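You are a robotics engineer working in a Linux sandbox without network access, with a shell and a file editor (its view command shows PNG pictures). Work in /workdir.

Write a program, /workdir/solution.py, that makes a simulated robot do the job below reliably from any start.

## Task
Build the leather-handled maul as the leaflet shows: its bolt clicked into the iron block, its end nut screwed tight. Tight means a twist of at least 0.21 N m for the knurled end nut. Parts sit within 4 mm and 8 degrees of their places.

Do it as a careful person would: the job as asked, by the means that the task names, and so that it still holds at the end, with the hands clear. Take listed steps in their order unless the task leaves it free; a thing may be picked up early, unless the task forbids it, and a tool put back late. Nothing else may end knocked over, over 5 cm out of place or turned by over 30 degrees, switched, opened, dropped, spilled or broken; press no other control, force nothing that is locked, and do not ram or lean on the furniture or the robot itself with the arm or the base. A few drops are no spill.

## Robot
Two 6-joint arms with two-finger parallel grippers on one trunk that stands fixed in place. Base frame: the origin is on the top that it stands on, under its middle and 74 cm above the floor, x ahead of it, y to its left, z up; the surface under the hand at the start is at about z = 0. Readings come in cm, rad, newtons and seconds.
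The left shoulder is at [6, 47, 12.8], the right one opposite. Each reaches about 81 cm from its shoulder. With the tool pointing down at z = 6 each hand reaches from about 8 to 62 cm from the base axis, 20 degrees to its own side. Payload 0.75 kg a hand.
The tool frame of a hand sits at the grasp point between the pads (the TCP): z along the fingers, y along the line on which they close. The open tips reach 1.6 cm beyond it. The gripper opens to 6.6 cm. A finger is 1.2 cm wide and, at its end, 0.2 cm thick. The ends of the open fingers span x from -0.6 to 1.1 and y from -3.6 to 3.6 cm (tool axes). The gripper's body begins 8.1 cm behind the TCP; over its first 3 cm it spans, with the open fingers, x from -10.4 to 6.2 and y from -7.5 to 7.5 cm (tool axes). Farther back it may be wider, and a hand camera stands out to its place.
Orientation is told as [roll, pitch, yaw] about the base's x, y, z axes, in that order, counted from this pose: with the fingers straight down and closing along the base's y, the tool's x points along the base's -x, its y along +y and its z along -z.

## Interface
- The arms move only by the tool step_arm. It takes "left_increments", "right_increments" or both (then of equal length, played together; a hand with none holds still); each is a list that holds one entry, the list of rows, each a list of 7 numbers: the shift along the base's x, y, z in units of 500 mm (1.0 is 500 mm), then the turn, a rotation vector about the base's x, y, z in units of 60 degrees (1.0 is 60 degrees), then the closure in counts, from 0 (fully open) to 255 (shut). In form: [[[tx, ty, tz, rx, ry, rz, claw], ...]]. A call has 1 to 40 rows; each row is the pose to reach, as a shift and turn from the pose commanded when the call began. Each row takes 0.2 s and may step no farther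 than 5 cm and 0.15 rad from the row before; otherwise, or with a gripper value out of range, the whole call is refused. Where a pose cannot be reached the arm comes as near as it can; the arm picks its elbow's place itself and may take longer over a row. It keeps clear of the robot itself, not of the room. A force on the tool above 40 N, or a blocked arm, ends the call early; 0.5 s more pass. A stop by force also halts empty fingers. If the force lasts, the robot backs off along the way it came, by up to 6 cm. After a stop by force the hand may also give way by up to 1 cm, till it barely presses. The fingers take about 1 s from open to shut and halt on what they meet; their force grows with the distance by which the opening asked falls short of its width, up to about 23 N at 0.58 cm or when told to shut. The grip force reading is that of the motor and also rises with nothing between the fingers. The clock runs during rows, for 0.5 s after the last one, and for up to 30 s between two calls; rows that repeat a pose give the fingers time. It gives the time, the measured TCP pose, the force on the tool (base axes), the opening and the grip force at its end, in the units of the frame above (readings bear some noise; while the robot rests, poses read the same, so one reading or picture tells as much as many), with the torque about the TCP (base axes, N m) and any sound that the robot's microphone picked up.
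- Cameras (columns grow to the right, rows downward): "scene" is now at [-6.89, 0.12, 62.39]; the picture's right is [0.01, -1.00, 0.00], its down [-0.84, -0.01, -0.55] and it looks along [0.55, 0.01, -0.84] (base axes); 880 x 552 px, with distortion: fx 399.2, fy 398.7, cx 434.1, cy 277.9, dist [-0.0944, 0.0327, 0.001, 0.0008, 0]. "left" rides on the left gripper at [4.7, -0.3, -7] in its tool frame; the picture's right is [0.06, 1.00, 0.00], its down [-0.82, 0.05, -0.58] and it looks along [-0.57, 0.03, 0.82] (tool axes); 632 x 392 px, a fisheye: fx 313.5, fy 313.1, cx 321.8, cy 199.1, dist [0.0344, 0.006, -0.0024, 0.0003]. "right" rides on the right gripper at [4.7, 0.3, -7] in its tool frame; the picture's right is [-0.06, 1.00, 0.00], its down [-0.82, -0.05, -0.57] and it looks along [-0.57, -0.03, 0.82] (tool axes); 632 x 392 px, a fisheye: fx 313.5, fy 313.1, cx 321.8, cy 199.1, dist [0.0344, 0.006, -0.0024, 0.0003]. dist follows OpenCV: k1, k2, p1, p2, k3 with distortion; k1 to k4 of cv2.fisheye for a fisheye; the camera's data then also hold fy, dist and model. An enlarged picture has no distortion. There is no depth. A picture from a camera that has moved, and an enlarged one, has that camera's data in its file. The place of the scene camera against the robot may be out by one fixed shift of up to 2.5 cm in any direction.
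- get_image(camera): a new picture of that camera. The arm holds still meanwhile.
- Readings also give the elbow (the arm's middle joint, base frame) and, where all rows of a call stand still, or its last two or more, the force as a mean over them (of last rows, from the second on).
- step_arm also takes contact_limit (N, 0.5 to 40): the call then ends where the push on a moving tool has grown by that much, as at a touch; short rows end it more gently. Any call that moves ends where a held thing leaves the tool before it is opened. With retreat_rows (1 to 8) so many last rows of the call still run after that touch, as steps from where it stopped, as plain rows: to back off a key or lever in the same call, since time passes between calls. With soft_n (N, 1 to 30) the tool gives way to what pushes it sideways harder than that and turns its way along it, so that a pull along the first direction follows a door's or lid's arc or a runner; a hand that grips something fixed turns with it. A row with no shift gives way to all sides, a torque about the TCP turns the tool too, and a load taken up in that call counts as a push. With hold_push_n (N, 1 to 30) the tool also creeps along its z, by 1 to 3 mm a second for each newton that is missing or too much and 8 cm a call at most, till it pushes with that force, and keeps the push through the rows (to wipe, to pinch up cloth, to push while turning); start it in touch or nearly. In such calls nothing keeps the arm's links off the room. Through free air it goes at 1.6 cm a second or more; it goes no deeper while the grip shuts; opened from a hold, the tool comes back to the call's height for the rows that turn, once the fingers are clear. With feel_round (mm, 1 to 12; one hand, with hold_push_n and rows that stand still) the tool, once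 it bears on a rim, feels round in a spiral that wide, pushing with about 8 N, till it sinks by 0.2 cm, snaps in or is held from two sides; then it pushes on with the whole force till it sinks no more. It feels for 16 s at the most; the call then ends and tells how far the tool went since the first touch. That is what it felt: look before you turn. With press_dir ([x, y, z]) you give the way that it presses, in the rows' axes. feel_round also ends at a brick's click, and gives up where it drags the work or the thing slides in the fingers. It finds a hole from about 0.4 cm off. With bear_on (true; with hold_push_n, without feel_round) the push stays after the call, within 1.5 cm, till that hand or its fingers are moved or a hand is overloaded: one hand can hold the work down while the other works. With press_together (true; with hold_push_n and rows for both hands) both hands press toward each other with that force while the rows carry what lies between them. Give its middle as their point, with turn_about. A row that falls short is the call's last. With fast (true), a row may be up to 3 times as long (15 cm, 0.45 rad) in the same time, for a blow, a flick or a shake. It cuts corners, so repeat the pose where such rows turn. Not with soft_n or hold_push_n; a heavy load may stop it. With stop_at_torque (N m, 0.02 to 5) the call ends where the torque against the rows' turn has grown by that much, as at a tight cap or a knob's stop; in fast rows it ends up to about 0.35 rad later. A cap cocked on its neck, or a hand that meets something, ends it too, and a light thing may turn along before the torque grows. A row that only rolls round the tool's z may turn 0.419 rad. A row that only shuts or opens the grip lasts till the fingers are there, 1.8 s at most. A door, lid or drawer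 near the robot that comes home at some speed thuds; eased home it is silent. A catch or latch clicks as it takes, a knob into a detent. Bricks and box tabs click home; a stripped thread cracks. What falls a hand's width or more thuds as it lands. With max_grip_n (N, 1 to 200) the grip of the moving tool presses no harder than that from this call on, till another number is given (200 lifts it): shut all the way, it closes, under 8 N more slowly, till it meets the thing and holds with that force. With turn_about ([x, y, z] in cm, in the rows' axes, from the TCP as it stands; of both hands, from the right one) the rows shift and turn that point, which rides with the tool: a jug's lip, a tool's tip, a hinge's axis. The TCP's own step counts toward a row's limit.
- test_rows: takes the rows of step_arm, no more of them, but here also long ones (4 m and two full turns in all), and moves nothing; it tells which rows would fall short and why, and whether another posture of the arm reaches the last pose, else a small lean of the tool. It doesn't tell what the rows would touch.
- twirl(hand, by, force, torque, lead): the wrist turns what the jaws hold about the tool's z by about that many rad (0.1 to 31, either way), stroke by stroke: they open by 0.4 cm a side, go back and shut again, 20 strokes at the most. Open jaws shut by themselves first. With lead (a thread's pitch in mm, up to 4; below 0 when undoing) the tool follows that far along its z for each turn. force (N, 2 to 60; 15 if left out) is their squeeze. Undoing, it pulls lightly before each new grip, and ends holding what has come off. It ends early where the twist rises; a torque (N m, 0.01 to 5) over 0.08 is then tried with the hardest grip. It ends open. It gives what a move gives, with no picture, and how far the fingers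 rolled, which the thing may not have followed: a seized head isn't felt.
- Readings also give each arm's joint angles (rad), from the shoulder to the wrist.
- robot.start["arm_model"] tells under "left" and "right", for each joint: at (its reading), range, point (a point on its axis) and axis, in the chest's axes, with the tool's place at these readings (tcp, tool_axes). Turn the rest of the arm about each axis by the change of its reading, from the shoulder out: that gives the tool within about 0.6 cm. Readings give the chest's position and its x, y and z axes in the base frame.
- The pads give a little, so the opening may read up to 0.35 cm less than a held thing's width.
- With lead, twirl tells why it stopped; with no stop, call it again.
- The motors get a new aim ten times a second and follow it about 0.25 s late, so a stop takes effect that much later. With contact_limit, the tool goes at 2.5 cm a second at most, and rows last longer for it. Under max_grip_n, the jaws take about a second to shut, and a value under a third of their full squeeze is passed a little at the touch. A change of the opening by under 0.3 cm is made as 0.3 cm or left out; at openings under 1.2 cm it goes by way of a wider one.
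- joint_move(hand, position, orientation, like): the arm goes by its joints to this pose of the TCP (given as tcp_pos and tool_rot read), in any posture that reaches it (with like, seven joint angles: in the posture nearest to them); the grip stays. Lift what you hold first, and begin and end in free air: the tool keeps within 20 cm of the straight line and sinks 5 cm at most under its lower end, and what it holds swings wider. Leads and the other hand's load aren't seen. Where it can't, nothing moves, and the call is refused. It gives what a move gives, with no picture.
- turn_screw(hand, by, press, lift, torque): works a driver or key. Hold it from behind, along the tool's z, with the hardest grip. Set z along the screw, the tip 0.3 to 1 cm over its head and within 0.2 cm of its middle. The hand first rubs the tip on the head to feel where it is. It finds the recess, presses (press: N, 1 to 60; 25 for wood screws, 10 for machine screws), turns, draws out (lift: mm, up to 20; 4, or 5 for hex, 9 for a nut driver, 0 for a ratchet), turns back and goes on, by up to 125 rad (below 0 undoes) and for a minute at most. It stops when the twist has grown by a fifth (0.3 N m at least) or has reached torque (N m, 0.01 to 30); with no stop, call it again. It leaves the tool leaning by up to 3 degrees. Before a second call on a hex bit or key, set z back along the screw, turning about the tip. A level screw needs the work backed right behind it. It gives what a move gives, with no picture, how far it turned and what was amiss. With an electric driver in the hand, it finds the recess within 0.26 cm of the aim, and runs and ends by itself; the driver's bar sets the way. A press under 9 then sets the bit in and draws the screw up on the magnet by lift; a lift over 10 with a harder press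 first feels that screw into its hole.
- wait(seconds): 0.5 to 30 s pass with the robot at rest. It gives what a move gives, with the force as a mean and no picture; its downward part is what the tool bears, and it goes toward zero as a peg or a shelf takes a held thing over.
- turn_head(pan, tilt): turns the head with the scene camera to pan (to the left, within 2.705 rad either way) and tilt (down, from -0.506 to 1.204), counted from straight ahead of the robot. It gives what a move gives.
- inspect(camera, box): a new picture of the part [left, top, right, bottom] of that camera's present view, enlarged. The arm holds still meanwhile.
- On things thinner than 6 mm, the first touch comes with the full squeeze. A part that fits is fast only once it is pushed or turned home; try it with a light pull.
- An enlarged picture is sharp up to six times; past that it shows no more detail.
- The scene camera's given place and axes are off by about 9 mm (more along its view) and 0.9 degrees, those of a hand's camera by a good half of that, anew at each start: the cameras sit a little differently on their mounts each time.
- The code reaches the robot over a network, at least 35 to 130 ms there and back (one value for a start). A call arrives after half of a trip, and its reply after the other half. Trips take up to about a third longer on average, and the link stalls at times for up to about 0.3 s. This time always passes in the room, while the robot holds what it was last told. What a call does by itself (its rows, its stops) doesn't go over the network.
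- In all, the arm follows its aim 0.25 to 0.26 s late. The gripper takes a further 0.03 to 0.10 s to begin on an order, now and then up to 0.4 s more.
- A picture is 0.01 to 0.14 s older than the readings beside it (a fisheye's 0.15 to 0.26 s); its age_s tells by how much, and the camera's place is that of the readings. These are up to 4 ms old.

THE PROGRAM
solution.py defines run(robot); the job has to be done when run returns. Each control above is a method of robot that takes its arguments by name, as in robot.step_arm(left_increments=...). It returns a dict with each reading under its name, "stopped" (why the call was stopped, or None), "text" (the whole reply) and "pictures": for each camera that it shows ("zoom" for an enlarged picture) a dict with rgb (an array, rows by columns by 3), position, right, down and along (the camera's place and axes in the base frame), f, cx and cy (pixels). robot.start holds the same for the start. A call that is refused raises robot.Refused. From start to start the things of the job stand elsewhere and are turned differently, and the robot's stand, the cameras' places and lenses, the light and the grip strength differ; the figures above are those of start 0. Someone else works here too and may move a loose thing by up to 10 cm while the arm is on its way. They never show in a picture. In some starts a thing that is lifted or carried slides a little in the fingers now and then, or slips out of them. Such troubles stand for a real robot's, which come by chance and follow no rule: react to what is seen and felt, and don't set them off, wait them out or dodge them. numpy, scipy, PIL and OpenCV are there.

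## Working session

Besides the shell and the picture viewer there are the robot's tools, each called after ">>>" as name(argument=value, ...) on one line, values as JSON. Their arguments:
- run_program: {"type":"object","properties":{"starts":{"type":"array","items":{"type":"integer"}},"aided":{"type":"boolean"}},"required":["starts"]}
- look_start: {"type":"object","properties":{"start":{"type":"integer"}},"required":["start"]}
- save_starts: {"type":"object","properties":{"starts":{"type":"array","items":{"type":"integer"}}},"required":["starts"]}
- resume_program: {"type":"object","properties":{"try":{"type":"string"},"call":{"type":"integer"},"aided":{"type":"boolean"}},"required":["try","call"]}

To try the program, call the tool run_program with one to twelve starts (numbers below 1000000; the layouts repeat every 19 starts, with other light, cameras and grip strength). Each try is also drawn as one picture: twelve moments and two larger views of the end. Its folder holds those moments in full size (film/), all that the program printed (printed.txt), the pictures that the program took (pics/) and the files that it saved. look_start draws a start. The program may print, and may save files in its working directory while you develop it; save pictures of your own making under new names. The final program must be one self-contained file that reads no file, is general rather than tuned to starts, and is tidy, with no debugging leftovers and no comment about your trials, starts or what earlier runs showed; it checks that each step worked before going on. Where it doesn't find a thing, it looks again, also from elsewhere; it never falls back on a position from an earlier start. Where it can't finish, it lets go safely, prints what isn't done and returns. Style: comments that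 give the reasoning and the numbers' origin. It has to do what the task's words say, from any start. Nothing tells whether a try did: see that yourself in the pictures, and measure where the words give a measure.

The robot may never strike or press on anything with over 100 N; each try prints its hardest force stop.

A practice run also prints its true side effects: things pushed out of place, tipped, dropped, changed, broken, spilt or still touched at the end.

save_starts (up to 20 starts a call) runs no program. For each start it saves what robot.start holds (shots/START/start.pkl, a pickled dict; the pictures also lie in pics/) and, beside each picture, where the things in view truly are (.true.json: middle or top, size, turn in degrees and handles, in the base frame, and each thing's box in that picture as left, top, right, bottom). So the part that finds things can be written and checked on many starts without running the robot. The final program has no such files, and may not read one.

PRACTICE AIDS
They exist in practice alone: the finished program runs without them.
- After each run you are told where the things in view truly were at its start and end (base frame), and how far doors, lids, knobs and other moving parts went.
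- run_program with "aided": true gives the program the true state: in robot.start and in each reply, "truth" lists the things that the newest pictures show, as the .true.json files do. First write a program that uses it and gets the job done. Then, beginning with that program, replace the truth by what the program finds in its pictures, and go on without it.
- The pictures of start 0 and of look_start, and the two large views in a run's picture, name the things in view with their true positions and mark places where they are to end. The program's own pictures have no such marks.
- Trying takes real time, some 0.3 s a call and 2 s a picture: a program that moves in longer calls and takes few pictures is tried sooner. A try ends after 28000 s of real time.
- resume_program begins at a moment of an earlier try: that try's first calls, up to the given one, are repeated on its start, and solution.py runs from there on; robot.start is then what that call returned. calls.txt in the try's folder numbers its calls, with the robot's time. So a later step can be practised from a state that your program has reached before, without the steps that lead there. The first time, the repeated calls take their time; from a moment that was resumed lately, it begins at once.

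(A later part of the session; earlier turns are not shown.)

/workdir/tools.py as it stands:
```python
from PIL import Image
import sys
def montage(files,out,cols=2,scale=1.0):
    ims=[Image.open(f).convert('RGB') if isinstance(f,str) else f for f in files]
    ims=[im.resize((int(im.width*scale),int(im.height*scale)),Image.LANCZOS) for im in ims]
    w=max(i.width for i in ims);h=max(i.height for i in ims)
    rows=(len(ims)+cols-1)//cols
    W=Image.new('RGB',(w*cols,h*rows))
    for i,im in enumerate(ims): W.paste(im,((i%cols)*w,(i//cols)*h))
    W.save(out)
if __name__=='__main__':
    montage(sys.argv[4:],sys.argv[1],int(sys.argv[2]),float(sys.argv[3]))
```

```bash
cd /workdir && sed -n 285,390p src/70_job.py; cat src/90_dev.py build.py xa.py
```

```text
    def set_axis(self):
        self.axis = {side: frame(self.block.place * (1, 1, 0), rotation(yaw_of(self.block.pose) * UP))
                     for side in self.arms}

    def post(self, level):
        """The shapes that stand on the axis from 5 cm under `level` up, in a frame at that level."""
        shapes = [kind.shape.raised(foot - level) for kind, foot in self.stack if foot + kind.height > level - 5]
        return shapes + [shaft(max(level - 6, self.stack_top()) - SOCKET_FLOOR).raised(SOCKET_FLOOR - level)]

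    def stack_top(self):
        return max([STACK_FOOT] + [foot + kind.height for kind, foot in self.stack])

    def seat(self, kind):
        """The height of the next part's underside. The nylon head goes over the core, down to the same plate."""
        return self.stack[-1][1] if kind is NYLON else self.stack_top()

    # -- poses on the bolt's axis

    def on_axis(self, arm, height, heading=None, keyed=False):
        """The tool's pose that has the held thing on the axis, its underside at `height`."""
        axis = self.axis[arm.side]
        yaw = yaw_of(np.linalg.inv(axis) @ arm.pose @ self.in_hand)
        if keyed:
            yaw -= wrap(yaw, np.pi / 3)
        part = axis @ frame(height * UP, rotation(yaw * UP))
        pose = part @ np.linalg.inv(self.in_hand)
        return pose if heading is None else moved(pose, turn=wrap(heading - heading_of(pose)) * UP, about=part[:3, 3])

    def height(self, arm):
        return (np.linalg.inv(self.axis[arm.side]) @ arm.pose @ self.in_hand)[2, 3]

    def lowest(self, arm, foot):
        """How far down the bolt the hand can take a part: leaning by under 53 degrees, it has its
        housing in the bolt's way, which begins 9 cm (with room to spare) behind the fingertips."""
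        upright = -self.in_hand[2, 2]  # the cosine of the hand's lean
        return foot if upright < 0.6 else max(foot, BOLT_TOP - 9 / upright)

    def hover(self, arm, top, bottom, headings):
        """Takes the held thing over the axis, at the first heading that lets it go straight down."""
        for heading in headings:
            pose = self.on_axis(arm, top, heading)
            joints = arm.solve(pose)
            path = None if joints is None else arm.line(self.on_axis(arm, bottom, heading), joints)
            if path is not None and path[:, 4].min() > 0.3 and self.room.gaps(arm, path)[:, -1].min() > 2.5:
                return self.go(arm, pose)
        raise Trouble('the %s arm does not reach the bolt' % arm.side)

    # -- measuring

    def find_in_hand(self, arm, shapes, yaws=(0,)):
        """Finds the held thing anew: it may have slid, or swung about the line between the fingertips."""
        pose = arm.pose @ self.in_hand
        view = arm.look([pose[:3, 3], pose[:3, 3] + min(self.held.kind.height, 5) * UP], 1.2 + max(self.held.kind.radius, 1))
        fits = []
        for swing in (0, -0.1, 0.1, -0.22, 0.22, -0.38, 0.38):
            swung = moved(pose, turn=swing * arm.pose[:3, 1], about=apply(arm.pose, TIP_CORNER))
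            fits += [find(view, Group(*shapes), swung @ frame(axes=rotation(yaw * UP)), [0.6] * 3 + [0.06, 0.06, 0.2],
                          0.9, 0.9, arm.fingers(0.08), (12, 6, 3, 2.5)) for yaw in yaws]
            fit = max(fits, key=lambda fit: fit.support)
            if fit.support > 0.6:
                break
        note('in hand', fit.support, len(fits), difference(pose, fit.pose)[:3], np.degrees(difference(pose, fit.pose)[3:]))
        if fit.support > 0.35:
            self.in_hand = np.linalg.inv(arm.pose) @ fit.pose

    def sight(self, arm, held, fixed, level, reach):
        """The held thing's pose against the fixed one, whose frame is on the axis at `level`; None if unseen.

        A camera is sharp across its sight and dull along it, so both hands'
        are used. The watching hand's own place is uncertain, but it is out by
        the same for both things.
        """
        axis = self.axis[arm.side]
        guesses = [arm.pose @ self.in_hand, frame(apply(axis, level * UP), rotation(yaw_of(axis) * UP))]
        # Unknown: a shift and turn each for the held thing, the fixed one and the watching camera.
        spread = np.r_[[1.0] * 3, [0.1] * 3, [1.0] * 3, 0.006, 0.006, 0.1, [0.3] * 3, [0.008] * 3]
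        information, pull, found = np.diag(spread ** -2.0), np.zeros(18), []
        for camera in (arm, self.other(arm)):
            apart = apply(self.axis[camera.side], level * UP) - guesses[1][:3, 3]
            poses = [moved(guess, apart) for guess in guesses]
            view = camera.look([poses[0][:3, 3] + 1.5 * UP, poses[1][:3, 3] - 1.5 * UP], 1.8 + reach)
            if view is None:
                return None
            solids = [(corners + apart, margin) for corners, margin in arm.fingers(0.08 if camera is arm else 0.2)]
            for k, shapes in enumerate((held, fixed)):
                slack = [reach] * 3 + ([0.05, 0.05, 0.1] if k == 0 else [0.01, 0.01, 0.03])
                fit = find(view, Group(*shapes), poses[k], slack, reach, reach, solids, (10, 5, 3, 2.5))
                solids = solids + [(apply(fit.pose, shape.corners()), 0.05) for shape in shapes if k == 0]
                found.append(fit.support)
                if fit.support < 0.35:
                    continue
                # Blur widens or narrows an outline, which reads as 1 % of the distance.
                along = np.r_[0.01 * (poses[k][:3, 3] - view.eye), 0, 0, 0]
                weight = np.linalg.inv(fit.covariance + np.outer(along, along) + np.diag([1e-4] * 3 + [2e-5] * 3))
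                rows = np.zeros((6, 18))
                rows[:, 6 * k:6 * k + 6], rows[:, 12:] = np.eye(6), np.eye(6) * (camera is not arm)
                information += rows.T @ weight @ rows
                pull += rows.T @ weight @ difference(poses[k], fit.pose)
        change = np.linalg.solve(information, pull).reshape(3, 6)
        part, post = (moved(guess, step[:3], step[3:]) for guess, step in zip(guesses, change))
        self.in_hand = np.linalg.inv(arm.pose) @ part
        self.axis[arm.side] = post @ frame(-level * UP)
        self.axis[self.other(arm).side] = moved(self.axis[arm.side], apart + change[2, :3])
        relative = np.linalg.inv(post) @ part
        note('sight', np.array(found), 'rel', relative[:3, 3], 'lean', np.degrees(relative[:2, 2]).round(1), 'yaw', np.degrees(wrap(yaw_of(relative), np.pi / 3)).round(1), 'hand', self.in_hand[:3, 3], 'post', post[:3, 3])
        return relative if min(found) >= 0.35 else None
import pickle, os, time, base64, zlib
np.set_printoptions(precision=2, suppress=True, linewidth=200)
LOG = []; CALLS = [0]; T0 = time.time()
def note(*a):
    a = [np.round(x, 2) if isinstance(x, (float, np.ndarray)) else x for x in a]
    with open('notes.txt', 'a') as f: print('[%d]' % CALLS[0], *a, file=f)
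class Recorder:
    def __init__(s, robot): s.r = robot; s.start = robot.start; s.Refused = robot.Refused; s.last = robot.start; s.truth = robot.start.get('truth')
    def __getattr__(s, name):
        def call(**kw):
            r = getattr(s.r, name)(**kw); CALLS[0] += 1
            if r.get('truth'): s.truth = r['truth']
            for p in r.get('pictures', {}).values(): p['call'] = CALLS[0]
            if 'left_tcp_pos' in r: s.last = r
            if r.get('stopped'): note('STOPPED', r['stopped'])
            for k in r:
                if 'sound' in k or 'heard' in k: note('SOUND', k, r[k])
            LOG.append(dict(call=CALLS[0], name=name, kw=kw, r={k: v for k, v in r.items() if k != 'pictures'}))
            return r
        return call
_view_init = View.__init__
def _vi(s, picture, pose=None):
    _view_init(s, picture, pose); s.call = picture.get('call', 0)
View.__init__ = _vi
_find = find
def find(view, shape, pose, *a, **k):
    t = time.process_time(); f = _find(view, shape, pose, *a, **k)
    LOG.append(dict(call=view.call, name='find', cam=view.pose.copy(), args=pickle_shapes((shape, pose, a, k)), pose=f.pose.copy(), support=f.support, cov=f.covariance))
    d = difference(pose, f.pose)
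    note('  find', view.call, 'sup', f.support, 'd', d[:3], np.degrees(d[3:]).round(1), 't', time.process_time() - t)
    return f
def pickle_shapes(o):
    if isinstance(o, (list, tuple)): return type(o)(pickle_shapes(x) for x in o)
    if isinstance(o, dict): return {k: pickle_shapes(x) for k, x in o.items()}
    if type(o).__name__ in ('Turned', 'Lines', 'Group', 'Prism'): return {'__cls__': type(o).__name__, **pickle_shapes(o.__dict__)}
    return o
class _P(pickle.Pickler):
    def persistent_id(s, o):
        if isinstance(o, Recorder): return 'robot'
        if isinstance(o, Kind): return 'kind:' + o.name
        if isinstance(o, type) and o.__name__ in globals() and globals()[o.__name__] is o and o.__module__ == Job.__module__: return 'cls:' + o.__name__
    def reducer_override(s, o):
        if type(o).__module__ == Job.__module__ and not isinstance(o, type) and hasattr(o, '__dict__'):
            d = dict(o.__dict__)
            if isinstance(o, View): d['smoothed'] = {}; d['rgb'] = np.zeros(d['rgb'].shape, np.uint8)
            import copyreg
            return copyreg._reconstructor, (type(o), object, None), d
        return NotImplemented
def checkpoint(job, name):
    import io
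    b = io.BytesIO(); _P(b, 4).dump(job)
    with open('ck_%s_%d.txt' % (name, CALLS[0]), 'w') as f: f.write(base64.b64encode(zlib.compress(b.getvalue())).decode())
    note('CHECKPOINT', name, 'robot t', job.robot.last['time'], 'real', time.time() - T0)
def restore(robot, text, calls):
    import io
    class U(pickle.Unpickler):
        def persistent_load(s, i):
            if i == 'robot': return robot
            if i[:4] == 'cls:': return globals()[i[4:]]
            return next(v for v in globals().values() if isinstance(v, Kind) and v.name == i[5:])
    CALLS[0] = calls
    return U(io.BytesIO(zlib.decompress(base64.b64decode(text)))).load()
def truth_things(robot, noise=0.8):
    T = robot.truth; T = T['things'] if isinstance(T, dict) else T; rng = np.random.default_rng(0); sh = rng.normal(0, noise, 2); out = []
    names = {'iron': BLOCK, 'nylon': NYLON, 'plate': PLATE, 'ferrule': FERRULE, 'core': CORE, 'tan ': TAN, 'black': BLACK, 'red ': RED, 'pommel': POMMEL, 'bolt': BOLT, 'nut': NUT}
    for t in T:
        for n, k in names.items():
            if n in t['name']: out.append(Thing(k, frame([*(np.array(t['centre'][:2]) + sh), t['foot_top_z'][0]])))
    return out
def truth(robot, name, near=None):
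    T = robot.truth or []; T = T['things'] if isinstance(T, dict) else T
    if name == 'head': name = 'nylon'
    return [(t['centre'], t['yaw'], t['tilt'], t['foot_top_z'][0]) for t in T if name in t['name'] and (near is None or np.hypot(*(t['centre'] - near)[:2]) < 3)]
def run(robot):
    robot = Recorder(robot)
    try: experiment(robot)
    except Exception:
        import traceback; note(traceback.format_exc()); print(traceback.format_exc()[-80:])
    finally:
        note('END real', time.time() - T0, 'robot', robot.last['time'])
        pickle.dump(LOG, open('log.pkl', 'wb'))
import sys,glob,os
src=''.join(open(f).read() for f in sorted(glob.glob('src/[0-8]*.py')))
if len(sys.argv)>1:
    src+=open('src/90_dev.py').read()+open(sys.argv[1]).read()
    if len(sys.argv)>2:
        f=glob.glob(sys.argv[2])[-1]; n=int(f[:-4].split('_')[-1]); src+='\nCK=(%r,%d)\n'%(open(f).read(),n); print('resume call',n,f)
open('solution.py','w').write(src.rstrip()+'\n'); compile(src,'solution.py','exec')
def experiment(robot):
    job = restore(robot, *CK) if 'CK' in globals() else Job(robot)
    job.build()
```

```bash
cd /workdir && cat src/10_geometry.py src/20_shapes.py src/30_vision.py
```

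```text
import cv2
import numpy as np
from scipy.spatial import ConvexHull
from scipy.spatial.transform import Rotation

# ------------------------------------------------------------------ geometry
# Lengths are in cm, angles in rad; a pose is a 4 x 4 matrix.

UP = np.array([0.0, 0.0, 1.0])
FINGERS_DOWN = np.diag([-1.0, 1.0, -1.0])  # tool axes at roll = pitch = yaw = 0


def unit(v):
    return np.asarray(v, float) / np.linalg.norm(v, axis=-1, keepdims=True)


def rotation(vector):
    return cv2.Rodrigues(np.array(vector, float))[0]


def rotation_vector(matrix):
    return Rotation.from_matrix(matrix).as_rotvec()


def wrap(angle, period=2 * np.pi):
    return (angle + period / 2) % period - period / 2


def frame(place=(0, 0, 0), axes=np.eye(3)):
    u, _, vt = np.linalg.svd(axes)  # readings are rounded: make the axes square
    pose = np.eye(4)
    pose[:3, :3], pose[:3, 3] = u @ vt, place
    return pose


def apply(pose, points):
    return np.asarray(points, float) @ pose[:3, :3].T + pose[:3, 3]


def moved(pose, shift=(0, 0, 0), turn=(0, 0, 0), about=None):
    """The pose turned about a point (its own origin if none), then shifted."""
    about = pose[:3, 3] if about is None else about
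    spin = rotation(turn)
    return frame(about + spin @ (pose[:3, 3] - about) + shift, spin @ pose[:3, :3])


def difference(start, end):
    """The shift and the turn, six numbers, that take one pose to another."""
    return np.r_[end[:3, 3] - start[:3, 3], rotation_vector(end[:3, :3] @ start[:3, :3].T)]


def hand_axes(heading, tilt):
    """Jaws level; the fingers lean by `tilt` from straight down toward `heading`."""
    return rotation(heading * UP) @ rotation([0, -tilt, 0]) @ FINGERS_DOWN


def yaw_of(pose):
    return np.arctan2(pose[1, 0] - pose[0, 1], pose[0, 0] + pose[1, 1])


def heading_of(pose):
    """Of a hand with its jaws level."""
    return np.arctan2(-pose[0, 1], pose[1, 1])


def lean_of(pose):
    return np.arccos(np.clip(pose[2, 2], -1, 1))


def hidden_by(solids, eye, points):
    """Which points lie in or behind any of the convex solids (corner points, margin)."""
    hidden = np.zeros(len(points), bool)
    for corners, margin in solids:
        planes = ConvexHull(corners).equations
        at_eye = planes[:, :3] @ eye + planes[:, 3] - margin
        slope = (points - eye) @ planes[:, :3].T
        crossing = -at_eye / np.where(np.abs(slope) < 1e-9, 1e-9, slope)
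        enter = np.where(slope < 0, crossing, 0).max(1)
        leave = np.where(slope >= 0, crossing, 1).min(1)
        hidden |= np.maximum(enter, 0) < np.minimum(leave, 1)
    return hidden


def apply_each(poses, point):
    return poses[..., :3, :3] @ point + poses[..., :3, 3]


# -------------------------------------------------------------------- shapes
# A shape gives its visible edges, as points and tangents in its own frame,
# for an eye in that frame and a spacing of the points.


class Turned:
    """A turned shape about z; the profile (r, z) runs anticlockwise round its section."""

    def __init__(self, profile, grooves=()):
        self.profile = np.array(profile, float)
        self.grooves = grooves
        self.radius = self.profile[:, 0].max()
        self.bottom, self.height = self.profile[:, 1].min(), self.profile[:, 1].max()

    def raised(self, by):
        return Turned(self.profile + (0, by), np.add(self.grooves, by))

    def corners(self):
        around = np.linspace(0, 2 * np.pi, 20, endpoint=False)
        return np.array([(r * np.cos(a), r * np.sin(a), z) for r, z in self.profile for a in around])

    def edges(self, eye, step):
        sides = np.diff(self.profile, axis=0)
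        normals = unit(np.c_[sides[:, 1], -sides[:, 0]])
        distance, bearing = np.hypot(eye[0], eye[1]), np.arctan2(eye[1], eye[0])
        circles = [(self.radius, z, [(1, 0)]) for z in self.grooves]
        for k in range(1, len(self.profile) - 1):
            r, z = self.profile[k]
            upper = z > (self.bottom + self.height) / 2
            in_bore = normals[k - 1:k + 1, 0].min() < -0.1
            if not in_bore or (eye[2] > self.height if upper else eye[2] < self.bottom):
                circles.append((r, z, normals[k - 1:k + 1]))
        points, tangents = [np.empty((0, 3))], [np.empty((0, 3))]
        for r, z, faces in circles:  # a circle shows where one of its two faces does
            count = max(16, int(2 * np.pi * r / step))
            a = (np.arange(count) + 0.5) * 2 * np.pi / count
            a = a[np.any([out * (distance * np.cos(a) - r) + up * (eye[2] - z) > 0
                          for out, up in faces], axis=0)] + bearing
            points.append(np.c_[r * np.cos(a), r * np.sin(a), np.full(len(a), z)])
            tangents.append(np.c_[-np.sin(a), np.cos(a), 0 * a])
        for (r, z), side, (out, up) in zip(self.profile, sides, normals):  # flanks, where the sight grazes
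            count = int(np.hypot(*side) / step)
            grazing = (r - up * (eye[2] - z) / max(out, 1e-6)) / max(distance, 1e-6)
            if out > 0.3 and count >= 2 and abs(grazing) < 1:
                along = (r, z) + np.outer((np.arange(count) + 0.5) / count, side)
                for a in bearing + np.arccos(grazing) * np.array([1, -1]):
                    section = np.array([[np.cos(a), np.sin(a), 0], UP])
                    points.append(along @ section)
                    tangents.append(np.tile(unit(side) @ section, (count, 1)))
        return np.vstack(points), np.vstack(tangents)


class Lines:
    """Straight edges that always show."""

    def __init__(self, segments):
        self.segments = np.array(segments, float)

    def edges(self, eye, step):
        points, tangents = [], []
        for a, b in self.segments:
            count = max(2, int(np.linalg.norm(b - a) / step))
            points.append(a + np.outer((np.arange(count) + 1) / (count + 1), b - a))
            tangents.append(np.tile(unit(b - a), (count, 1)))
        return np.vstack(points), np.vstack(tangents)


class Prism:
    """A hexagonal prism that stands on z = 0, with a corner on x."""

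    def __init__(self, flats, height):
        self.foot, self.height = hexagon(flats, 0).segments, height

    def corners(self):
        return np.vstack([self.foot[:, 0], self.foot[:, 0] + self.height * UP])

    def edges(self, eye, step):
        middles, rise = self.foot.mean(1), self.height * UP
        facing = ((eye - middles) * middles).sum(1) > 0
        upright = [(a, a + rise) for a in self.foot[facing | np.roll(facing, 1), 0]]
        rims = [*self.foot[facing | (eye[2] < 0)], *self.foot[facing | (eye[2] > self.height)] + rise]
        return Lines(upright + rims).edges(eye, step)


class Group:
    """Shapes in one frame; a solid one hides the edges of those listed before it."""

    def __init__(self, *shapes):
        self.shapes = shapes

    def edges(self, eye, step):
        points, tangents = np.empty((0, 3)), np.empty((0, 3))
        for shape in self.shapes:
            if not isinstance(shape, Lines):
                shown = ~hidden_by([(shape.corners(), -0.01)], eye, points)
                points, tangents = points[shown], tangents[shown]
            new = shape.edges(eye, step)
            points, tangents = np.vstack([points, new[0]]), np.vstack([tangents, new[1]])
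        return points, tangents


def bored(outside, bore=0.53, grooves=()):
    """A turned part with a through hole, whose mouths are chamfered by 0.6 mm."""
    top = outside[-1][1]
    return Turned([(bore, 0.07), (bore, 0.06), (bore + 0.06, 0), *outside,
                   (bore + 0.06, top), (bore, top - 0.06), (bore, top - 0.07)], grooves)


def tube(radius, height, chamfer, **options):
    return bored([(radius - chamfer, 0), (radius, chamfer),
                  (radius, height - chamfer), (radius - chamfer, height)], **options)


def hexagon(flats, z):
    """A hexagon with a corner on x."""
    corners = [(flats / 3 ** 0.5 * np.cos(a), flats / 3 ** 0.5 * np.sin(a), z)
               for a in np.arange(7) * np.pi / 3]
    return Lines(list(zip(corners, corners[1:])))


# -------------------------------------------------------------------- vision


def camera_pose(picture):
    return frame(picture['position'], np.array([picture['right'], picture['down'], picture['along']]).T)


class View:
    """A picture with its lens, taken from `pose` (the pose it came with, if none)."""

    def __init__(self, picture, pose=None):
        self.rgb = np.asarray(picture['rgb'])
        self.focal = np.array([picture['f'], picture.get('fy', picture['f'])])
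        self.centre = np.array([picture['cx'], picture['cy']])
        self.lens = picture.get('model')
        self.distortion = np.array(picture.get('dist', []), float)
        self.pose = camera_pose(picture) if pose is None else pose
        self.smoothed = {}

    @property
    def eye(self):
        return self.pose[:3, 3]

    def project(self, points):
        local = (np.asarray(points, float) - self.eye) @ self.pose[:3, :3]
        if self.lens == 'fisheye':
            off_axis = np.maximum(np.hypot(local[..., 0], local[..., 1]), 1e-9)
            angle = np.arctan2(off_axis, local[..., 2])
            bent = angle * np.polyval([*self.distortion[::-1], 1], angle ** 2)
            flat = local[..., :2] * (bent / off_axis)[..., None]
        else:
            flat = local[..., :2] / np.maximum(local[..., 2:], 1e-3)
            if len(self.distortion):
                k1, k2, p1, p2, k3 = self.distortion
                x, y = flat[..., 0], flat[..., 1]
                r2 = np.minimum(x * x + y * y, 4.0)  # the polynomial holds only within the picture
                gain = np.polyval([k3, k2, k1, 1], r2)
                flat = np.stack([x * gain + 2 * p1 * x * y + p2 * (r2 + 2 * x * x),
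                                 y * gain + 2 * p2 * x * y + p1 * (r2 + 2 * y * y)], -1)
        return flat * self.focal + self.centre

    def inside(self, pixels, margin=3):
        size = np.array(self.rgb.shape[1::-1])
        return ((pixels > margin) & (pixels < size - 1 - margin)).all(-1)

    def smooth(self, blur):
        """The blurred logarithm of the picture: an edge is as strong in shade as in light."""
        if blur not in self.smoothed:
            self.smoothed[blur] = cv2.GaussianBlur(np.log(self.rgb.astype(np.float32) + 25), (0, 0), blur)
        return self.smoothed[blur]


def sample(image, pixels):
    """The image at an array of pixel places (rows, columns, 2)."""
    return cv2.remap(image, np.asarray(pixels, np.float32), None, cv2.INTER_LINEAR,
                     borderMode=cv2.BORDER_REPLICATE)


EDGE_STEP = 0.12  # a step in log brightness that counts as half an edge; well above the grain


class Outline:
    """The edges of a shape as a view should show them, a point every few pixels."""

    def __init__(self, view, shape, pose, spacing, solids=()):
        eye = apply(np.linalg.inv(pose), view.eye)
        points, tangents = shape.edges(eye, spacing * np.linalg.norm(eye) / view.focal[0])
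        points, tangents = apply(pose, points), tangents @ pose[:3, :3].T
        shown = view.inside(view.project(points)) & ~hidden_by(solids, view.eye, points)
        self.view, self.points = view, points[shown]
        self.pixels = view.project(self.points)
        self.along = unit(view.project(self.points + 1e-3 * tangents[shown]) - self.pixels + 1e-12)
        self.across = self.along[:, ::-1] * (1, -1)

    def sensitivity(self, about):
        """Pixels that each point moves across its edge for a shift and a turn of the shape."""
        shift = np.stack([((self.view.project(self.points + 1e-3 * axis) - self.pixels) * self.across).sum(1)
                          for axis in np.eye(3)], 1) / 1e-3
        return np.c_[shift, np.cross(self.points - about, shift)]

    def edges_near(self, reach):
        """Offsets (pixels) and strengths (0 to 1) of the picture's edges across each point."""
        blur = 1.0 if reach < 6 else 1.5
        half = int(np.ceil(2 * reach / blur)) + 2
        offsets = np.arange(-half, half + 1) * blur / 2
        line = self.pixels[:, None] + offsets[:, None] * self.across[:, None]
        values = sum(sample(self.view.smooth(blur), line + k * blur * self.along[:, None])
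                     for k in (-1.5, 0, 1.5)) / 3
        slope = 2.5 * np.linalg.norm(values[:, 2:] - values[:, :-2], axis=2)  # 2.5: a step's peak = its height
        before, here, after = slope[:, :-2], slope[:, 1:-1], slope[:, 2:]
        vertex = np.clip(0.5 * (before - after) / np.minimum(before - 2 * here + after, -1e-9), -0.5, 0.5)
        peak = (here > before) & (here >= after)
        return offsets[2:-2] + vertex * blur / 2, peak * here ** 2 / (here ** 2 + EDGE_STEP ** 2)


def edge_tensor(view, blur):
    """Squares and product of the picture's slopes along its rows and columns."""
    gx, gy = (cv2.Sobel(view.smooth(blur), cv2.CV_32F, *order, scale=2.5 * blur / 8) for order in ((1, 0), (0, 1)))
    return np.dstack([(gx * gx).sum(2), (gx * gy).sum(2), (gy * gy).sum(2)])


def agreement(tensor, across):
    """0 to 1: how clearly there is an edge, and one that runs the expected way."""
    right = (tensor[..., 0] * across[..., 0] ** 2 + 2 * tensor[..., 1] * across[..., 0] * across[..., 1]
             + tensor[..., 2] * across[..., 1] ** 2)
    wrong = tensor[..., 0] + tensor[..., 2] - right
    return right / (right + 6 * wrong + EDGE_STEP ** 2)


def search(view, shape, pose, reach, depth=0.0, solids=(), count=3):
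    """The few best matches for the pose, shifted by up to `reach` across the sight and `depth` along it."""
    outline = Outline(view, shape, pose, 9, solids)
    if len(outline.points) < 8:
        return [pose]
    sight = outline.points.mean(0) - view.eye
    distance = np.linalg.norm(sight)
    right = unit(np.cross(view.pose[:3, 1], sight))
    plane = np.array([right, np.cross(sight, right) / distance])
    pixel = distance / view.focal[0]
    blur = max(2.0, round(reach / pixel / 30, 1))  # a wide search goes in coarser steps
    steps = np.arange(-reach, reach + 1e-6, 0.9 * blur * pixel)
    grid = np.stack(np.meshgrid(steps, steps), -1).reshape(-1, 2)
    grid = grid[np.hypot(*grid.T) <= reach] @ plane
    spread = np.sqrt(outline.pixels.var(0).sum())
    layers = min(10, int(depth / distance * spread / blur))  # from one to the next the outline grows by the blur
    tensor, thin = edge_tensor(view, blur), slice(None, None, len(outline.points) // 100 + 1)
    shifts, scores = [], []
    for farther in np.arange(-layers, layers + 1) * depth / max(layers, 1):
        shifts.append(grid + (grid + sight) * farther / distance)
        pixels = view.project(outline.points[thin] + shifts[-1][:, None])
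        scores.append((agreement(sample(tensor, pixels), outline.across[thin]) * view.inside(pixels)).mean(1))
    shifts, scores, across = np.vstack(shifts), np.concatenate(scores), np.tile(grid, (len(scores), 1))
    poses, best = [], scores.max()
    while len(poses) < count and scores.max() > 0.6 * best:
        poses.append(moved(pose, shifts[scores.argmax()]))
        scores[np.linalg.norm(across - across[scores.argmax()], axis=1) < 3 * blur * pixel] = -1
    return poses or [pose]


class Fit:
    """The pose at which a shape's edges lie on the picture's.

    `slack` is how far the given pose may be out (a shift and a turn: six
    numbers, or a covariance). `support` is the share of the edges that the
    picture bears out, `covariance` what remains uncertain.
    """

    def __init__(self, view, shape, pose, slack, solids=(), reaches=(8, 4, 2.5)):
        prior = np.linalg.inv(np.diag(np.square(slack)) if np.ndim(slack) == 1 else slack)
        self.pose, self.support, self.covariance = pose, 0.0, np.linalg.inv(prior)
        for reach in reaches:
            outline = Outline(view, shape, self.pose, 4, solids)
            if len(outline.points) < 8:
                self.support = 0.0
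                return
            offsets, strengths = outline.edges_near(reach)
            sensitivity = outline.sensitivity(self.pose[:3, 3])
            pull, step = prior @ difference(self.pose, pose), np.zeros(6)
            for width in np.repeat([reach / 2.5, reach / 3.5], 4):
                # Each point leans on the edges near it; one with none near counts for nothing.
                weights = strengths * np.exp(-0.5 * ((offsets - (sensitivity @ step)[:, None]) / width) ** 2)
                total = weights.sum(1)
                target = (weights * offsets).sum(1) / (total + 1e-9)
                weighted = sensitivity.T * total / (total + 0.25) / (6 * width ** 2)  # 6: neighbours err together
                information = weighted @ sensitivity + prior
                step = np.linalg.solve(information, weighted @ target + pull)
            left = offsets - (sensitivity @ step)[:, None]
            self.support = (strengths * np.exp(-0.5 * (left / max(width, 1.0)) ** 2)).max(1).mean()
            self.pose, self.covariance = moved(self.pose, step[:3], step[3:]), np.linalg.inv(information)


def find(view, shape, pose, slack, reach, depth=0.0, solids=(), reaches=(8, 4, 2.5)):
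    """The best fit from a search round the pose. After a wide search it may lie on the wrong one of
    two close edges, so a weak fit is followed by a fine search."""
    fits = [Fit(view, shape, start, slack, solids, reaches) for start in search(view, shape, pose, reach, depth, solids)]
    best = max(fits, key=lambda fit: fit.support)
    if 0.25 < best.support < 0.6 and reach > 0.5:
        fits += [Fit(view, shape, start, slack, solids, reaches[1:])
                 for start in search(view, shape, best.pose, 0.35, min(depth, 1.0), solids)]
    return max(fits, key=lambda fit: fit.support)
```

```bash
cd /workdir && cat src/55_survey.py src/60_room.py; cat lib.py
```

```text
# -------------------------------------------------------------------- survey


def on_level(view, pixel, height):
    """Where the sight through a pixel of an enlarged picture meets a height."""
    sight = view.pose[:3, :3] @ np.r_[(np.asarray(pixel, float) - view.centre) / view.focal, 1]
    return view.eye + sight * (height - view.eye[2]) / sight[2]


def colour_round(view, pose, radius, height):
    """The median colour on a circle about the pose's axis."""
    around = np.linspace(0, 2 * np.pi, 40, endpoint=False)
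    circle = apply(pose, np.c_[radius * np.cos(around), radius * np.sin(around), 0 * around + height])
    return np.median(sample(view.rgb, view.project(circle)[None])[0], axis=0) + 1.0


def ground_of(view, kind, pose):
    """The height of what a part stands on and the brightness that a tray would have there."""
    red, green, blue = colour_round(view, pose, max(kind.radius, 1.4) + 0.8, 0)
    wood = kind is BLOCK or red / blue > 1.4  # the wood is twice as red as blue, and 1.6 times as bright as a tray
    return (0.0, green / 1.6) if wood else (TRAY_FLOOR, green)


def colour_error(view, kind, pose):
    """How far the part's top is from its kind's colour; 1 is what light and cameras can do."""
    red, green, blue = colour_round(view, pose, *kind.face)
    seen = red / green, green / blue, green / ground_of(view, kind, pose)[1]
    return np.linalg.norm(np.log(np.divide(seen, kind.colour)) / (0.16, 0.25, 0.5))


def likely_places(view, maps, shape, count):
    """Places on the table where the picture's edges suit the shape's outline, the best first."""
    rows, columns = view.rgb.shape[:2]
    scores, tile, pad = np.zeros((rows, columns), np.float32), 110, (maps.shape[1] - rows) // 2
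    for top, left in np.mgrid[:rows:tile, :columns:tile].reshape(2, -1).T:  # within a tile the outline hardly changes
        middle = np.array([left, top]) + tile // 2
        outline = Outline(view, shape, frame(on_level(view, middle, TRAY_FLOOR)), 6)
        area = scores[top:top + tile, left:left + tile]
        ways = np.round(np.arctan2(*outline.across.T[::-1]) / np.pi * len(maps)).astype(int) % len(maps)
        corners = np.clip(np.round(outline.pixels - middle), -pad, pad).astype(int) + (left + pad, top + pad)
        for way, (x, y) in zip(ways, corners):
            area += maps[way, y:y + area.shape[0], x:x + area.shape[1]] / len(ways)
    places = []
    while len(places) < count and scores.max() > 0.25:
        pixel = [int(v) for v in np.unravel_index(scores.argmax(), scores.shape)[::-1]]
        places.append(on_level(view, pixel, TRAY_FLOOR))
        cv2.circle(scores, pixel, 20, 0, -1)
    return places


def things_in(view):
    """What looks like a standing part in an enlarged view from the head: (score, thing), the best first."""
    tensor, found = edge_tensor(view, 1.7), []
    maps = np.array([np.pad(agreement(tensor, np.array([np.cos(a), np.sin(a)])), 160)
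                     for a in np.arange(12) * np.pi / 12], np.float32)
    kinds = list(dict.fromkeys(KINDS))
    for shape in dict.fromkeys(kind.shape for kind in kinds):
        alike = [kind for kind in kinds if kind.shape is shape]
        for place in likely_places(view, maps, shape, 3 + 3 * len(alike)):
            fit = Fit(view, shape, frame(place), [1.5] * 3 + [0.01, 0.01, 1e-3],
                      reaches=(12, 8, 4, 2.5) if alike[0] is BLOCK else (4, 3, 2.5))
            error, kind = min(((colour_error(view, kind, fit.pose), kind) for kind in alike), key=lambda e: e[0])
            floor = ground_of(view, kind, fit.pose)[0]
            # How far off it is by its size, over how far by the table: the head's height is out by up to 5 %.
            scale = (view.eye[2] - fit.pose[2, 3]) / (view.eye[2] - floor)
            score = fit.support - 0.05 * error ** 2 - 0.05 * ((scale - 0.99) / 0.04) ** 2
            if score > 0.5 and view.inside(view.project(Thing(kind, fit.pose).points()), -25).all():
                found.append((score, scale, kind, on_level(view, view.project(fit.pose[:3, 3]), floor)))
    found.sort(key=lambda entry: -entry[0])
    nearer = (1 - np.median([entry[1] for entry in found[:5]] + [1.0])) * np.array([1, 1, 0])
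    return [(score, Thing(kind, frame(place + nearer * (view.eye - place)))) for score, _, kind, place in found]


# ------------------------------------------------------- calibration and paths


class Calibration:
    """Finds the joints' offsets and the cameras' turn from looks at standing parts.

    Every part stands upright at a known height, and the block stays in one
    place; the offsets are those with which all looks agree on that.
    """

    def __init__(self, arms):
        self.arms = list(arms.values())
        self.looks = []
        self.turns = np.zeros((2, 3))  # of each camera about the fingertips, which fixed its place

    def add(self, arm, fit, height, block=False):
        seen = np.linalg.inv(arm.pose @ arm.mount) @ fit.pose
        # 1 mm and 0.3 degrees: what constant offsets leave unexplained.
        noise = fit.covariance[:5, :5] + np.diag([0.1, 0.1, 0.1, 0.005, 0.005]) ** 2
        self.looks.append((self.arms.index(arm), arm.joints, seen, noise, height, block))
        for _ in range(3):
            self.improve()
        fit.pose = arm.pose @ arm.mount @ seen

    def forget_landmark(self):
        self.looks = [(*look[:-1], False) for look in self.looks]

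    def improve(self):
        """One Gauss-Newton step for 2 x 6 offsets, 2 x 3 camera turns and the block's x and y."""
        spread = np.r_[np.full(12, 0.04), np.full(6, 0.008), 100, 100]
        information = np.diag(spread ** -2.0)
        gradient = -information @ np.r_[self.arms[0].offsets, self.arms[1].offsets, self.turns.ravel(), 0, 0]
        poses = [self.arms[i].pose_at(joints) @ self.arms[i].mount @ seen for i, joints, seen, *_ in self.looks]
        blocks = [pose[:2, 3] for pose, look in zip(poses, self.looks) if look[-1]]
        middle = np.median(blocks, 0) if blocks else np.zeros(2)
        for pose, (i, joints, _, noise, height, block) in zip(poses, self.looks):
            arm, tool = self.arms[i], self.arms[i].pose_at(joints)
            error = np.r_[pose[:3, 3] - (*middle, height), np.cross(UP, pose[:3, 2])[:2]]
            jacobian = np.zeros((5, 20))
            jacobian[:, 6 * i:6 * i + 6] = arm.jacobian(joints, pose[:3, 3])[:5]
            lever = np.cross(tool[:3, :3].T, pose[:3, 3] - apply(tool, FINGER_END)).T
            jacobian[:, 12 + 3 * i:15 + 3 * i] = np.vstack([lever, tool[:2, :3]])
            jacobian[:2, 18:] = -np.eye(2)
            rows = slice(0 if block else 2, 5)
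            weight = np.linalg.inv(noise[rows, rows])
            weight /= 1 + error[rows] @ weight @ error[rows] / 25  # a look that is far out counts less
            information += jacobian[rows].T @ weight @ jacobian[rows]
            gradient -= jacobian[rows].T @ weight @ error[rows]
        step = np.linalg.solve(information, gradient)
        for i, arm in enumerate(self.arms):
            turn = step[12 + 3 * i:15 + 3 * i]
            arm.offsets = arm.offsets + step[6 * i:6 * i + 6]
            arm.mount = moved(arm.mount, turn=turn, about=FINGER_END)
            self.turns[i] += turn


def to_pillar(points, middle, radius, top):
    """The distance of points from an upright cylinder; below zero inside it."""
    beside, above = np.linalg.norm(points[..., :2] - middle, axis=-1) - radius, points[..., 2] - top
    return np.hypot(np.maximum(beside, 0), np.maximum(above, 0)) + np.minimum(np.maximum(beside, above), 0)


def to_line(points, start, end):
    share = np.clip(((points - start) * (end - start)).sum(-1) / ((end - start) ** 2).sum(-1), 0, 1)
    return np.linalg.norm(points - start - share[..., None] * (end - start), axis=-1)


class Room:
    """What stands about, and the ways past it."""

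    def __init__(self, arms):
        self.arms = arms
        self.things = []
        self.random = np.random.default_rng(0)

    def gaps(self, arm, path, opening=None, without=(), floor=TRAY_RIM):
        """The room (cm) between the arm and each obstacle, at each point of a path.

        The last column is the robot's own body, from which it keeps away by
        itself: it would stop short. Its sizes are those that test_rows shows.
        """
        path = np.atleast_2d(path)
        centres, radii = arm.balls(path, opening)
        gaps = [centres[..., 2] - floor, to_pillar(centres, (0, 0), 5.5, 3)]  # the table and the trunk's foot
        for thing in self.things:
            if thing not in without:
                gaps.append(to_pillar(centres, thing.place[:2], thing.kind.radius, thing.place[2] + thing.kind.height))
        if self.things:
            # The leaflet stands behind the farthest thing and leans back from it.
            edge = max(thing.place[0] + thing.kind.radius for thing in self.things) + 2.5
            gaps.append(edge + 0.3 * centres[..., 2] - centres[..., 0])
        for other in self.arms.values():
            if other is not arm:
                others, sizes = other.balls(other.joints)
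                others, sizes = others[0, sizes > 0], sizes[sizes > 0]
                gaps.append((np.linalg.norm(centres[:, :, None] - others, axis=3) - sizes).min(2))
        as_read = arm.balls(path - arm.offsets, opening)[0]
        elbows = apply_each(arm.links(path)[:, 1], arm.points[2])[:, None]
        own = np.min([to_pillar(as_read, arm.shoulder[:2], 11.2, 7.9), to_pillar(as_read, arm.shoulder[:2] - (14.5, 0), 7.1, 7.9),
                      to_line(as_read, arm.shoulder, 0.25 * arm.shoulder + 0.75 * elbows) - 4.8], axis=0)
        own[:, :6] = np.inf  # the forearm's balls
        gaps.append(np.minimum(own, to_line(as_read, np.array([5.7, 0, 0]), np.array([-14.7, 0, 50])) - 0.6))
        return (np.array(gaps) - radii).min(2).T

    def allows(self, arm, pose, margin):
        joints = arm.solve(pose)
        return joints is not None and self.gaps(arm, joints).min() > margin

    def route(self, arm, goal):
        """A path of joint readings to `goal` that keeps 3 cm from each obstacle, or failing that less.
        Near its ends it may be as close to one as they are."""
        start = arm.joints
        ends = self.gaps(arm, [start, goal])

        def through(*stops):
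            return np.vstack([start] + [np.linspace(a, b, int(np.abs(b - a).max() / 0.04) + 2)[1:]
                                        for a, b in zip(stops, stops[1:])])

        def margin_of(path):
            gone = np.cumsum(np.r_[0, np.linalg.norm(np.diff(arm.pose_at(path)[:, :3, 3], axis=0), axis=1)])[:, None]
            gaps = self.gaps(arm, path)
            excused = gaps > np.minimum(ends[0] + 0.15 * gone, ends[1] + 0.15 * (gone[-1] - gone)) - 0.3
            gaps[:, -1] *= 1.5
            return np.where(excused, np.inf, gaps).min()

        def raised(joints, by):
            higher = arm.solve(moved(arm.pose_at(joints), by * UP), joints)
            return joints if higher is None or np.abs(higher - joints).max() > 2 else higher

        heights = arm.pose_at(np.array([start, goal]))[:, 2, 3]
        plans = [(start, goal)] + [(start, raised(start, max(0, top - heights[0])),
                                    raised(goal, max(0, top - heights[1])), goal) for top in (12, 18, 24, 30, 35)]
        for size in np.linspace(0.15, 0.7, 80):  # failing those, by way of a posture picked at random
            _, up, down, _ = plans[self.random.integers(1, 6)]
            via = np.clip((up + down) / 2 + self.random.normal(0, size, 6), *arm.limits)
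            via[4] = max(via[4], 0.3)
            plans.append((start, up, via, down, goal))
        best, widest = None, 0.7
        for plan in plans:
            path = through(*plan)
            margin = margin_of(path)
            if margin > widest + 0.2:
                best, widest = path, margin
            if widest > 2.8:
                break
        return best


import pickle,time,glob,json,sys
from PIL import Image
import tools
exec(compile(''.join(open(f).read() for f in sorted(glob.glob('/workdir/src/[1-8]*.py'))),'solution_src','exec'))
np.set_printoptions(precision=2,suppress=True,linewidth=200)
def draw(view,shape,pose,img=None,col=(0,255,0),solids=(),spacing=5):
    img=view.rgb.copy() if img is None else img
    for p in Outline(view,shape,pose,spacing,solids).pixels:
        x,y=int(round(p[0])),int(round(p[1])); img[y,x]=col; img[y,x+1]=col; img[y+1,x]=col
    return img
def show(ims,cols=2,scale=1,out='tmp/a.png'):
    tools.montage([Image.fromarray(i) if isinstance(i,np.ndarray) else i for i in ims],out,cols,scale)
def loadpic(f):
    j=json.load(open(f[:-4]+'.json')); j['rgb']=np.array(Image.open(f).convert('RGB')); return j
class Fake: pass
def unshape(o):
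    if isinstance(o,(list,tuple)): return type(o)(unshape(x) for x in o)
    if isinstance(o,dict) and '__cls__' in o:
        x=object.__new__(globals()[o['__cls__']]); x.__dict__.update({k:unshape(v) for k,v in o.items() if k!='__cls__'}); return x
    if isinstance(o,dict): return {k:unshape(v) for k,v in o.items()}
    return o
class Run:
    def __init__(s,name):
        s.dir=sorted(glob.glob(f'/workdir/runs/{name}*'))[0]; s.log=pickle.load(open(s.dir+'/log.pkl','rb'))
        calls=[e['call'] for e in s.log if e['name'] in('get_image','inspect')]
        files=sorted(glob.glob(s.dir+'/pics/*.png'),key=lambda f:int(f.split('/')[-1].split('_')[0]))
        s.files=dict(zip(calls,files[len(files)-len(calls):]))
    def finds(s,call): return [e for e in s.log if e['name']=='find' and e['call']==call]
    def view(s,call):
        f=s.finds(call); return View(loadpic(s.files[call]),f[0]['cam'] if f else None)
    def overlay(s,call,gamma=.75,prior=False):
        v=s.view(call); img=(255*(v.rgb/255.)**gamma).astype(np.uint8)
        for e,c in zip(s.finds(call),[(0,255,0),(0,255,255),(255,0,255),(255,255,0)]*5):
            shape,pose,a,k=unshape(e['args']); solids=k.get('solids',a[3] if len(a)>3 else ())
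            if prior: draw(v,shape,pose,img,(255,0,0),solids,9)
            draw(v,shape,e['pose'],img,c,solids,7)
        return img
import io,base64,zlib
def load_job(f):
    class U(pickle.Unpickler):
        def persistent_load(s, i):
            if i == 'robot': return None
            if i[:4] == 'cls:': return globals()[i[4:]]
            return next(v for v in globals().values() if isinstance(v, Kind) and v.name == i[5:])
    return U(io.BytesIO(zlib.decompress(base64.b64decode(open(f).read())))).load()
def note(*a): pass
def checkpoint(*a): pass
```

```bash
cd /workdir && cp -r src src_bak4 && sed -n 276,286p src/70_job.py && grep -n -B3 -A3 "TROUBLE" runs/023_start25/notes.txt | cut -c1-220 | head -40; grep -n -B6 -A3 "TROUBLE" runs/023_start29/notes.txt | cut -c1-220 | head -30; cat t_plan.py; nproc
```

```text
class Job(Bench):
    def __init__(self, robot):
        super().__init__(robot)
        self.stack = []  # (kind, height of its underside) of what is on the bolt
        self.axis = {}  # for each arm, the foot of the bolt's axis where that arm finds it
        self.threading = None  # the arm that has brought the next part to the bolt
        self.twist = 0.0  # the most that the nut has taken

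    def set_axis(self):
        self.axis = {side: frame(self.block.place * (1, 1, 0), rotation(yaw_of(self.block.pose) * UP))
148-[86]     moved l miss [  2.01   0.79   1.79 -15.06   3.94   4.85] way [ 0. -1. -1. -1.  1.  1.] [-0.27  0.05 -0.2 ] F [ 1.3 -1.3 -5.6]
149-[87] STOPPED stopped in row 7 (left hand): the held thing left the tool; the commanded pose is now the measured one
150-[87] SOUND heard thud
151:[88] TROUBLE the core weight slipped out of the fingers
152-[90]     moved l miss [ 0.53  6.3   1.77  3.02 -4.87 -8.49] way [-1. -1.  1. -1.  1. -1.] [ 0.11 -0.05 -0.25] F [ 4.2 -3.   0.1]
153-[92]     moved l miss [-1.87 -8.46  1.4   1.72 -5.77 -0.08] way [ 1. -1. -1. -1.  1.  1.] [-0.03  0.05  0.17] F [ 0.1  0.5 -3.4]
154-[93]     moved r miss [ 0.32 -2.    0.76 -2.74 -6.79 -0.79] way [ 1.  1. -1. -1.  1.  1.] [0.09 0.04 0.04] F [-0.6 -2.4 -5.1]
--
156-[114]     moved r miss [-1.03 -5.76  6.97  2.08 -7.06 -5.14] way [-1. -1.  1.  1. -1. -1.] [-0.03 -0.06 -0.03] F [3.3 2.5 2.4]
157-[115]   find 115 sup 0.1 d [ 0.23  0.53 -0.19] [ 0.3 -0.  -0. ] t 0.16
158-[115] seat core weight 0.1 [ 0.23  0.53 -0.19] []
159:[115] TROUBLE no core weight stands within reach
160-[116]     moved r miss [ 3.32  0.    1.76 -3.74 -3.79  3.21] way [ 1.  1. -1. -1.  1.  1.] [ 0.03  0.05 -0.04] F [-0.6 -1.5 -3.6]
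161-[136] survey [('black', 0.79, [22.5, -26.5, 0.4]), ('ferru', 0.77, [21.6, 3.9, 0.4]), ('nylon', 0.76, [31.6, 3.9, 0.4]), ('red r', 0.74, [31.0, -34.2, 0.4]), ('end p', 0.73, [21.6, 11.4, 0.4]), ('black', 0.72, [31.0,
162:[136] TROUBLE no core weight stands within reach
163-[156] survey [('black', 0.8, [22.4, -26.5, 0.4]), ('ferru', 0.77, [21.7, 3.9, 0.4]), ('nylon', 0.77, [31.6, 3.8, 0.4]), ('tan r', 0.74, [22.2, -34.1, 0.4]), ('red r', 0.73, [30.6, -34.3, 0.4]), ('black', 0.72, [31.0,
164:[156] TROUBLE no core weight stands within reach
165-[176] survey [('black', 0.8, [22.6, -26.6, 0.4]), ('nylon', 0.77, [31.5, 3.9, 0.4]), ('ferru', 0.76, [21.8, 3.9, 0.4]), ('red r', 0.73, [31.0, -34.2, 0.4]), ('pomme', 0.73, [22.3, -41.9, 0.4]), ('tan r', 0.73, [30.6,
166:[176] TROUBLE no core weight stands within reach
167-[196] survey [('black', 0.8, [22.5, -26.5, 0.4]), ('nylon', 0.77, [31.5, 3.8, 0.4]), ('ferru', 0.76, [21.6, 3.9, 0.4]), ('red r', 0.74, [31.0, -34.2, 0.4]), ('tan r', 0.73, [31.0, -27.1, 0.4]), ('black', 0.73, [30.3,
168:[196] TROUBLE no core weight stands within reach
169-[196] Traceback (most recent call last):
170-  File "solution.py", line 1724, in run
171-    try: experiment(robot)
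596-[343]     moved r miss [ -8.09   0.71  -0.65 -14.05   6.19  -0.44] way [ 1.  1. -1.  1. -1. -1.] [-0.09 -0.13 -0.04] F [-3.4 -1.4  1.4]
597-[344]   find 344 sup 0.45 d [ 0.01  0.03 -0.11] [-0.5  0.5 -0. ] t 0.48
598-[344] see end nut 0.45 [ 0.01  0.03 -0.11] z -0.13 lean 0.75
599-[345]     moved r miss [ 4.1   1.9  -1.99 -1.39 -5.85  1.89] way [ 1.  1. -1.  1. -1. -1.] [ 0.03  0.02 -0.08] F [-3.4 -1.3  0.4]
600-[346] took end nut [48.29 45.  ] miss [ 0.03  0.02 -0.08] gap 2.79 squeeze 33.0
601-[347] STOPPED stopped in row 9 (right hand): the held thing left the tool; the commanded pose is now the measured one
602:[348] TROUBLE the end nut slipped out of the fingers
603-[350]     moved r miss [ -3.21   4.54   6.2    8.05  -9.75 -14.68] way [-1. -1.  1. -1.  1.  1.] [ 0.02 -0.13 -0.24] F [ 4.4 -0.5 -0.5]
604-[351]     moved l miss [  3.56 -15.25   6.15  -8.    -6.78   5.93] way [ 1. -1. -1. -1.  1.  1.] [-0.08  0.21  0.2 ] F [-0.4  1.2 -2.9]
605-[353]     moved r miss [ 0.71 -1.91  4.63 -3.43 -6.82  6.03] way [ 1.  1. -1. -1.  1.  1.] [ 0.07  0.   -0.08] F [-1.1 -2.3 -3.8]
from lib import *
import lib
names = {'iron': BLOCK, 'nylon': NYLON, 'plate': PLATE, 'ferrule': FERRULE, 'core': CORE, 'tan ': TAN, 'black': BLACK, 'red ': RED, 'pommel': POMMEL, 'bolt': BOLT, 'nut': NUT}
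OUT=[]
def _note(*a):
    if a[0] in('TROUBLE','steep'): OUT.append(' '.join(map(str,a)))
    if a[0]=='took': OUT.append('%s:%d'%(a[1][:3],round(a[2][1])) if round(a[2][1])<45 else a[1][:3])
    if a[0]=='plan' and a[3]>2.5: OUT.append('(%s c%.1f h%d)'%(a[1][0],a[3],a[4]))
    if a[0]=='lowered' and a[1]>.3: OUT.append('drop%.1f'%a[1])
lib.note=_note; lib.truth=lambda *a: []
def world(s):
    r=Fake(); r.start=pickle.load(open(f'shots/{s}/start.pkl','rb')); job=Job(r); r.last=r.start
    T=json.load(open(f'shots/{s}/pics/000_scene.true.json'))['things']
    things=[Thing(k,frame([*t['centre'][:2],t['foot_top_z'][0]],rotation(np.radians(t['yaw'])*UP))) for t in T for n,k in names.items() if n in t['name']]
    def survey():
        for a in job.arms.values(): job.park(a)
        if job.block is None: job.room.things=things; job.block=next(t for t in things if t.kind is BLOCK)
    job.survey=survey; job.rows=0
    for a in job.arms.values():
        def follow(path,*x,a=a,opening=None,push=(0,0,0),**k):
            a.joints=path[-1]
            if opening: a.opening=opening
            if push[2]<-15: a.heard.append('snap')
            job.rows+=1
            return {'stopped':None}
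        def grip(o,a=a): a.opening=o or 2*(job.to_do+[NUT])[0].radius
        a.follow=follow; a.grip=grip; a.anchored=a.mounted=True; a.find_mount=lambda p:None
    def see(arm,th,reach,landmark=False):
        v=View(r.start['pictures']['left']); return v
    job.see=see; job.find_in_hand=lambda *a:None; job.seated=lambda *a:True
    job.sight=lambda arm,held,fixed,level,reach: np.linalg.inv(job.axis[arm.side]@frame(level*UP))@arm.pose@job.in_hand
    job.find_nut=lambda arm,gap,reach: max(0,gap-.2); job.felt_twist=lambda arm:.2 if job.gap0 else 0; job.gap0=True
    return job
if __name__=='__main__':
  for s in map(int,sys.argv[1:]):
    job=world(s); t=time.time(); OUT.clear()
    try: job.build()
    except Trouble as e: OUT.append('FAILED')
    print(s,' '.join(OUT),'%.0fs'%(time.time()-t),flush=True)
2
```

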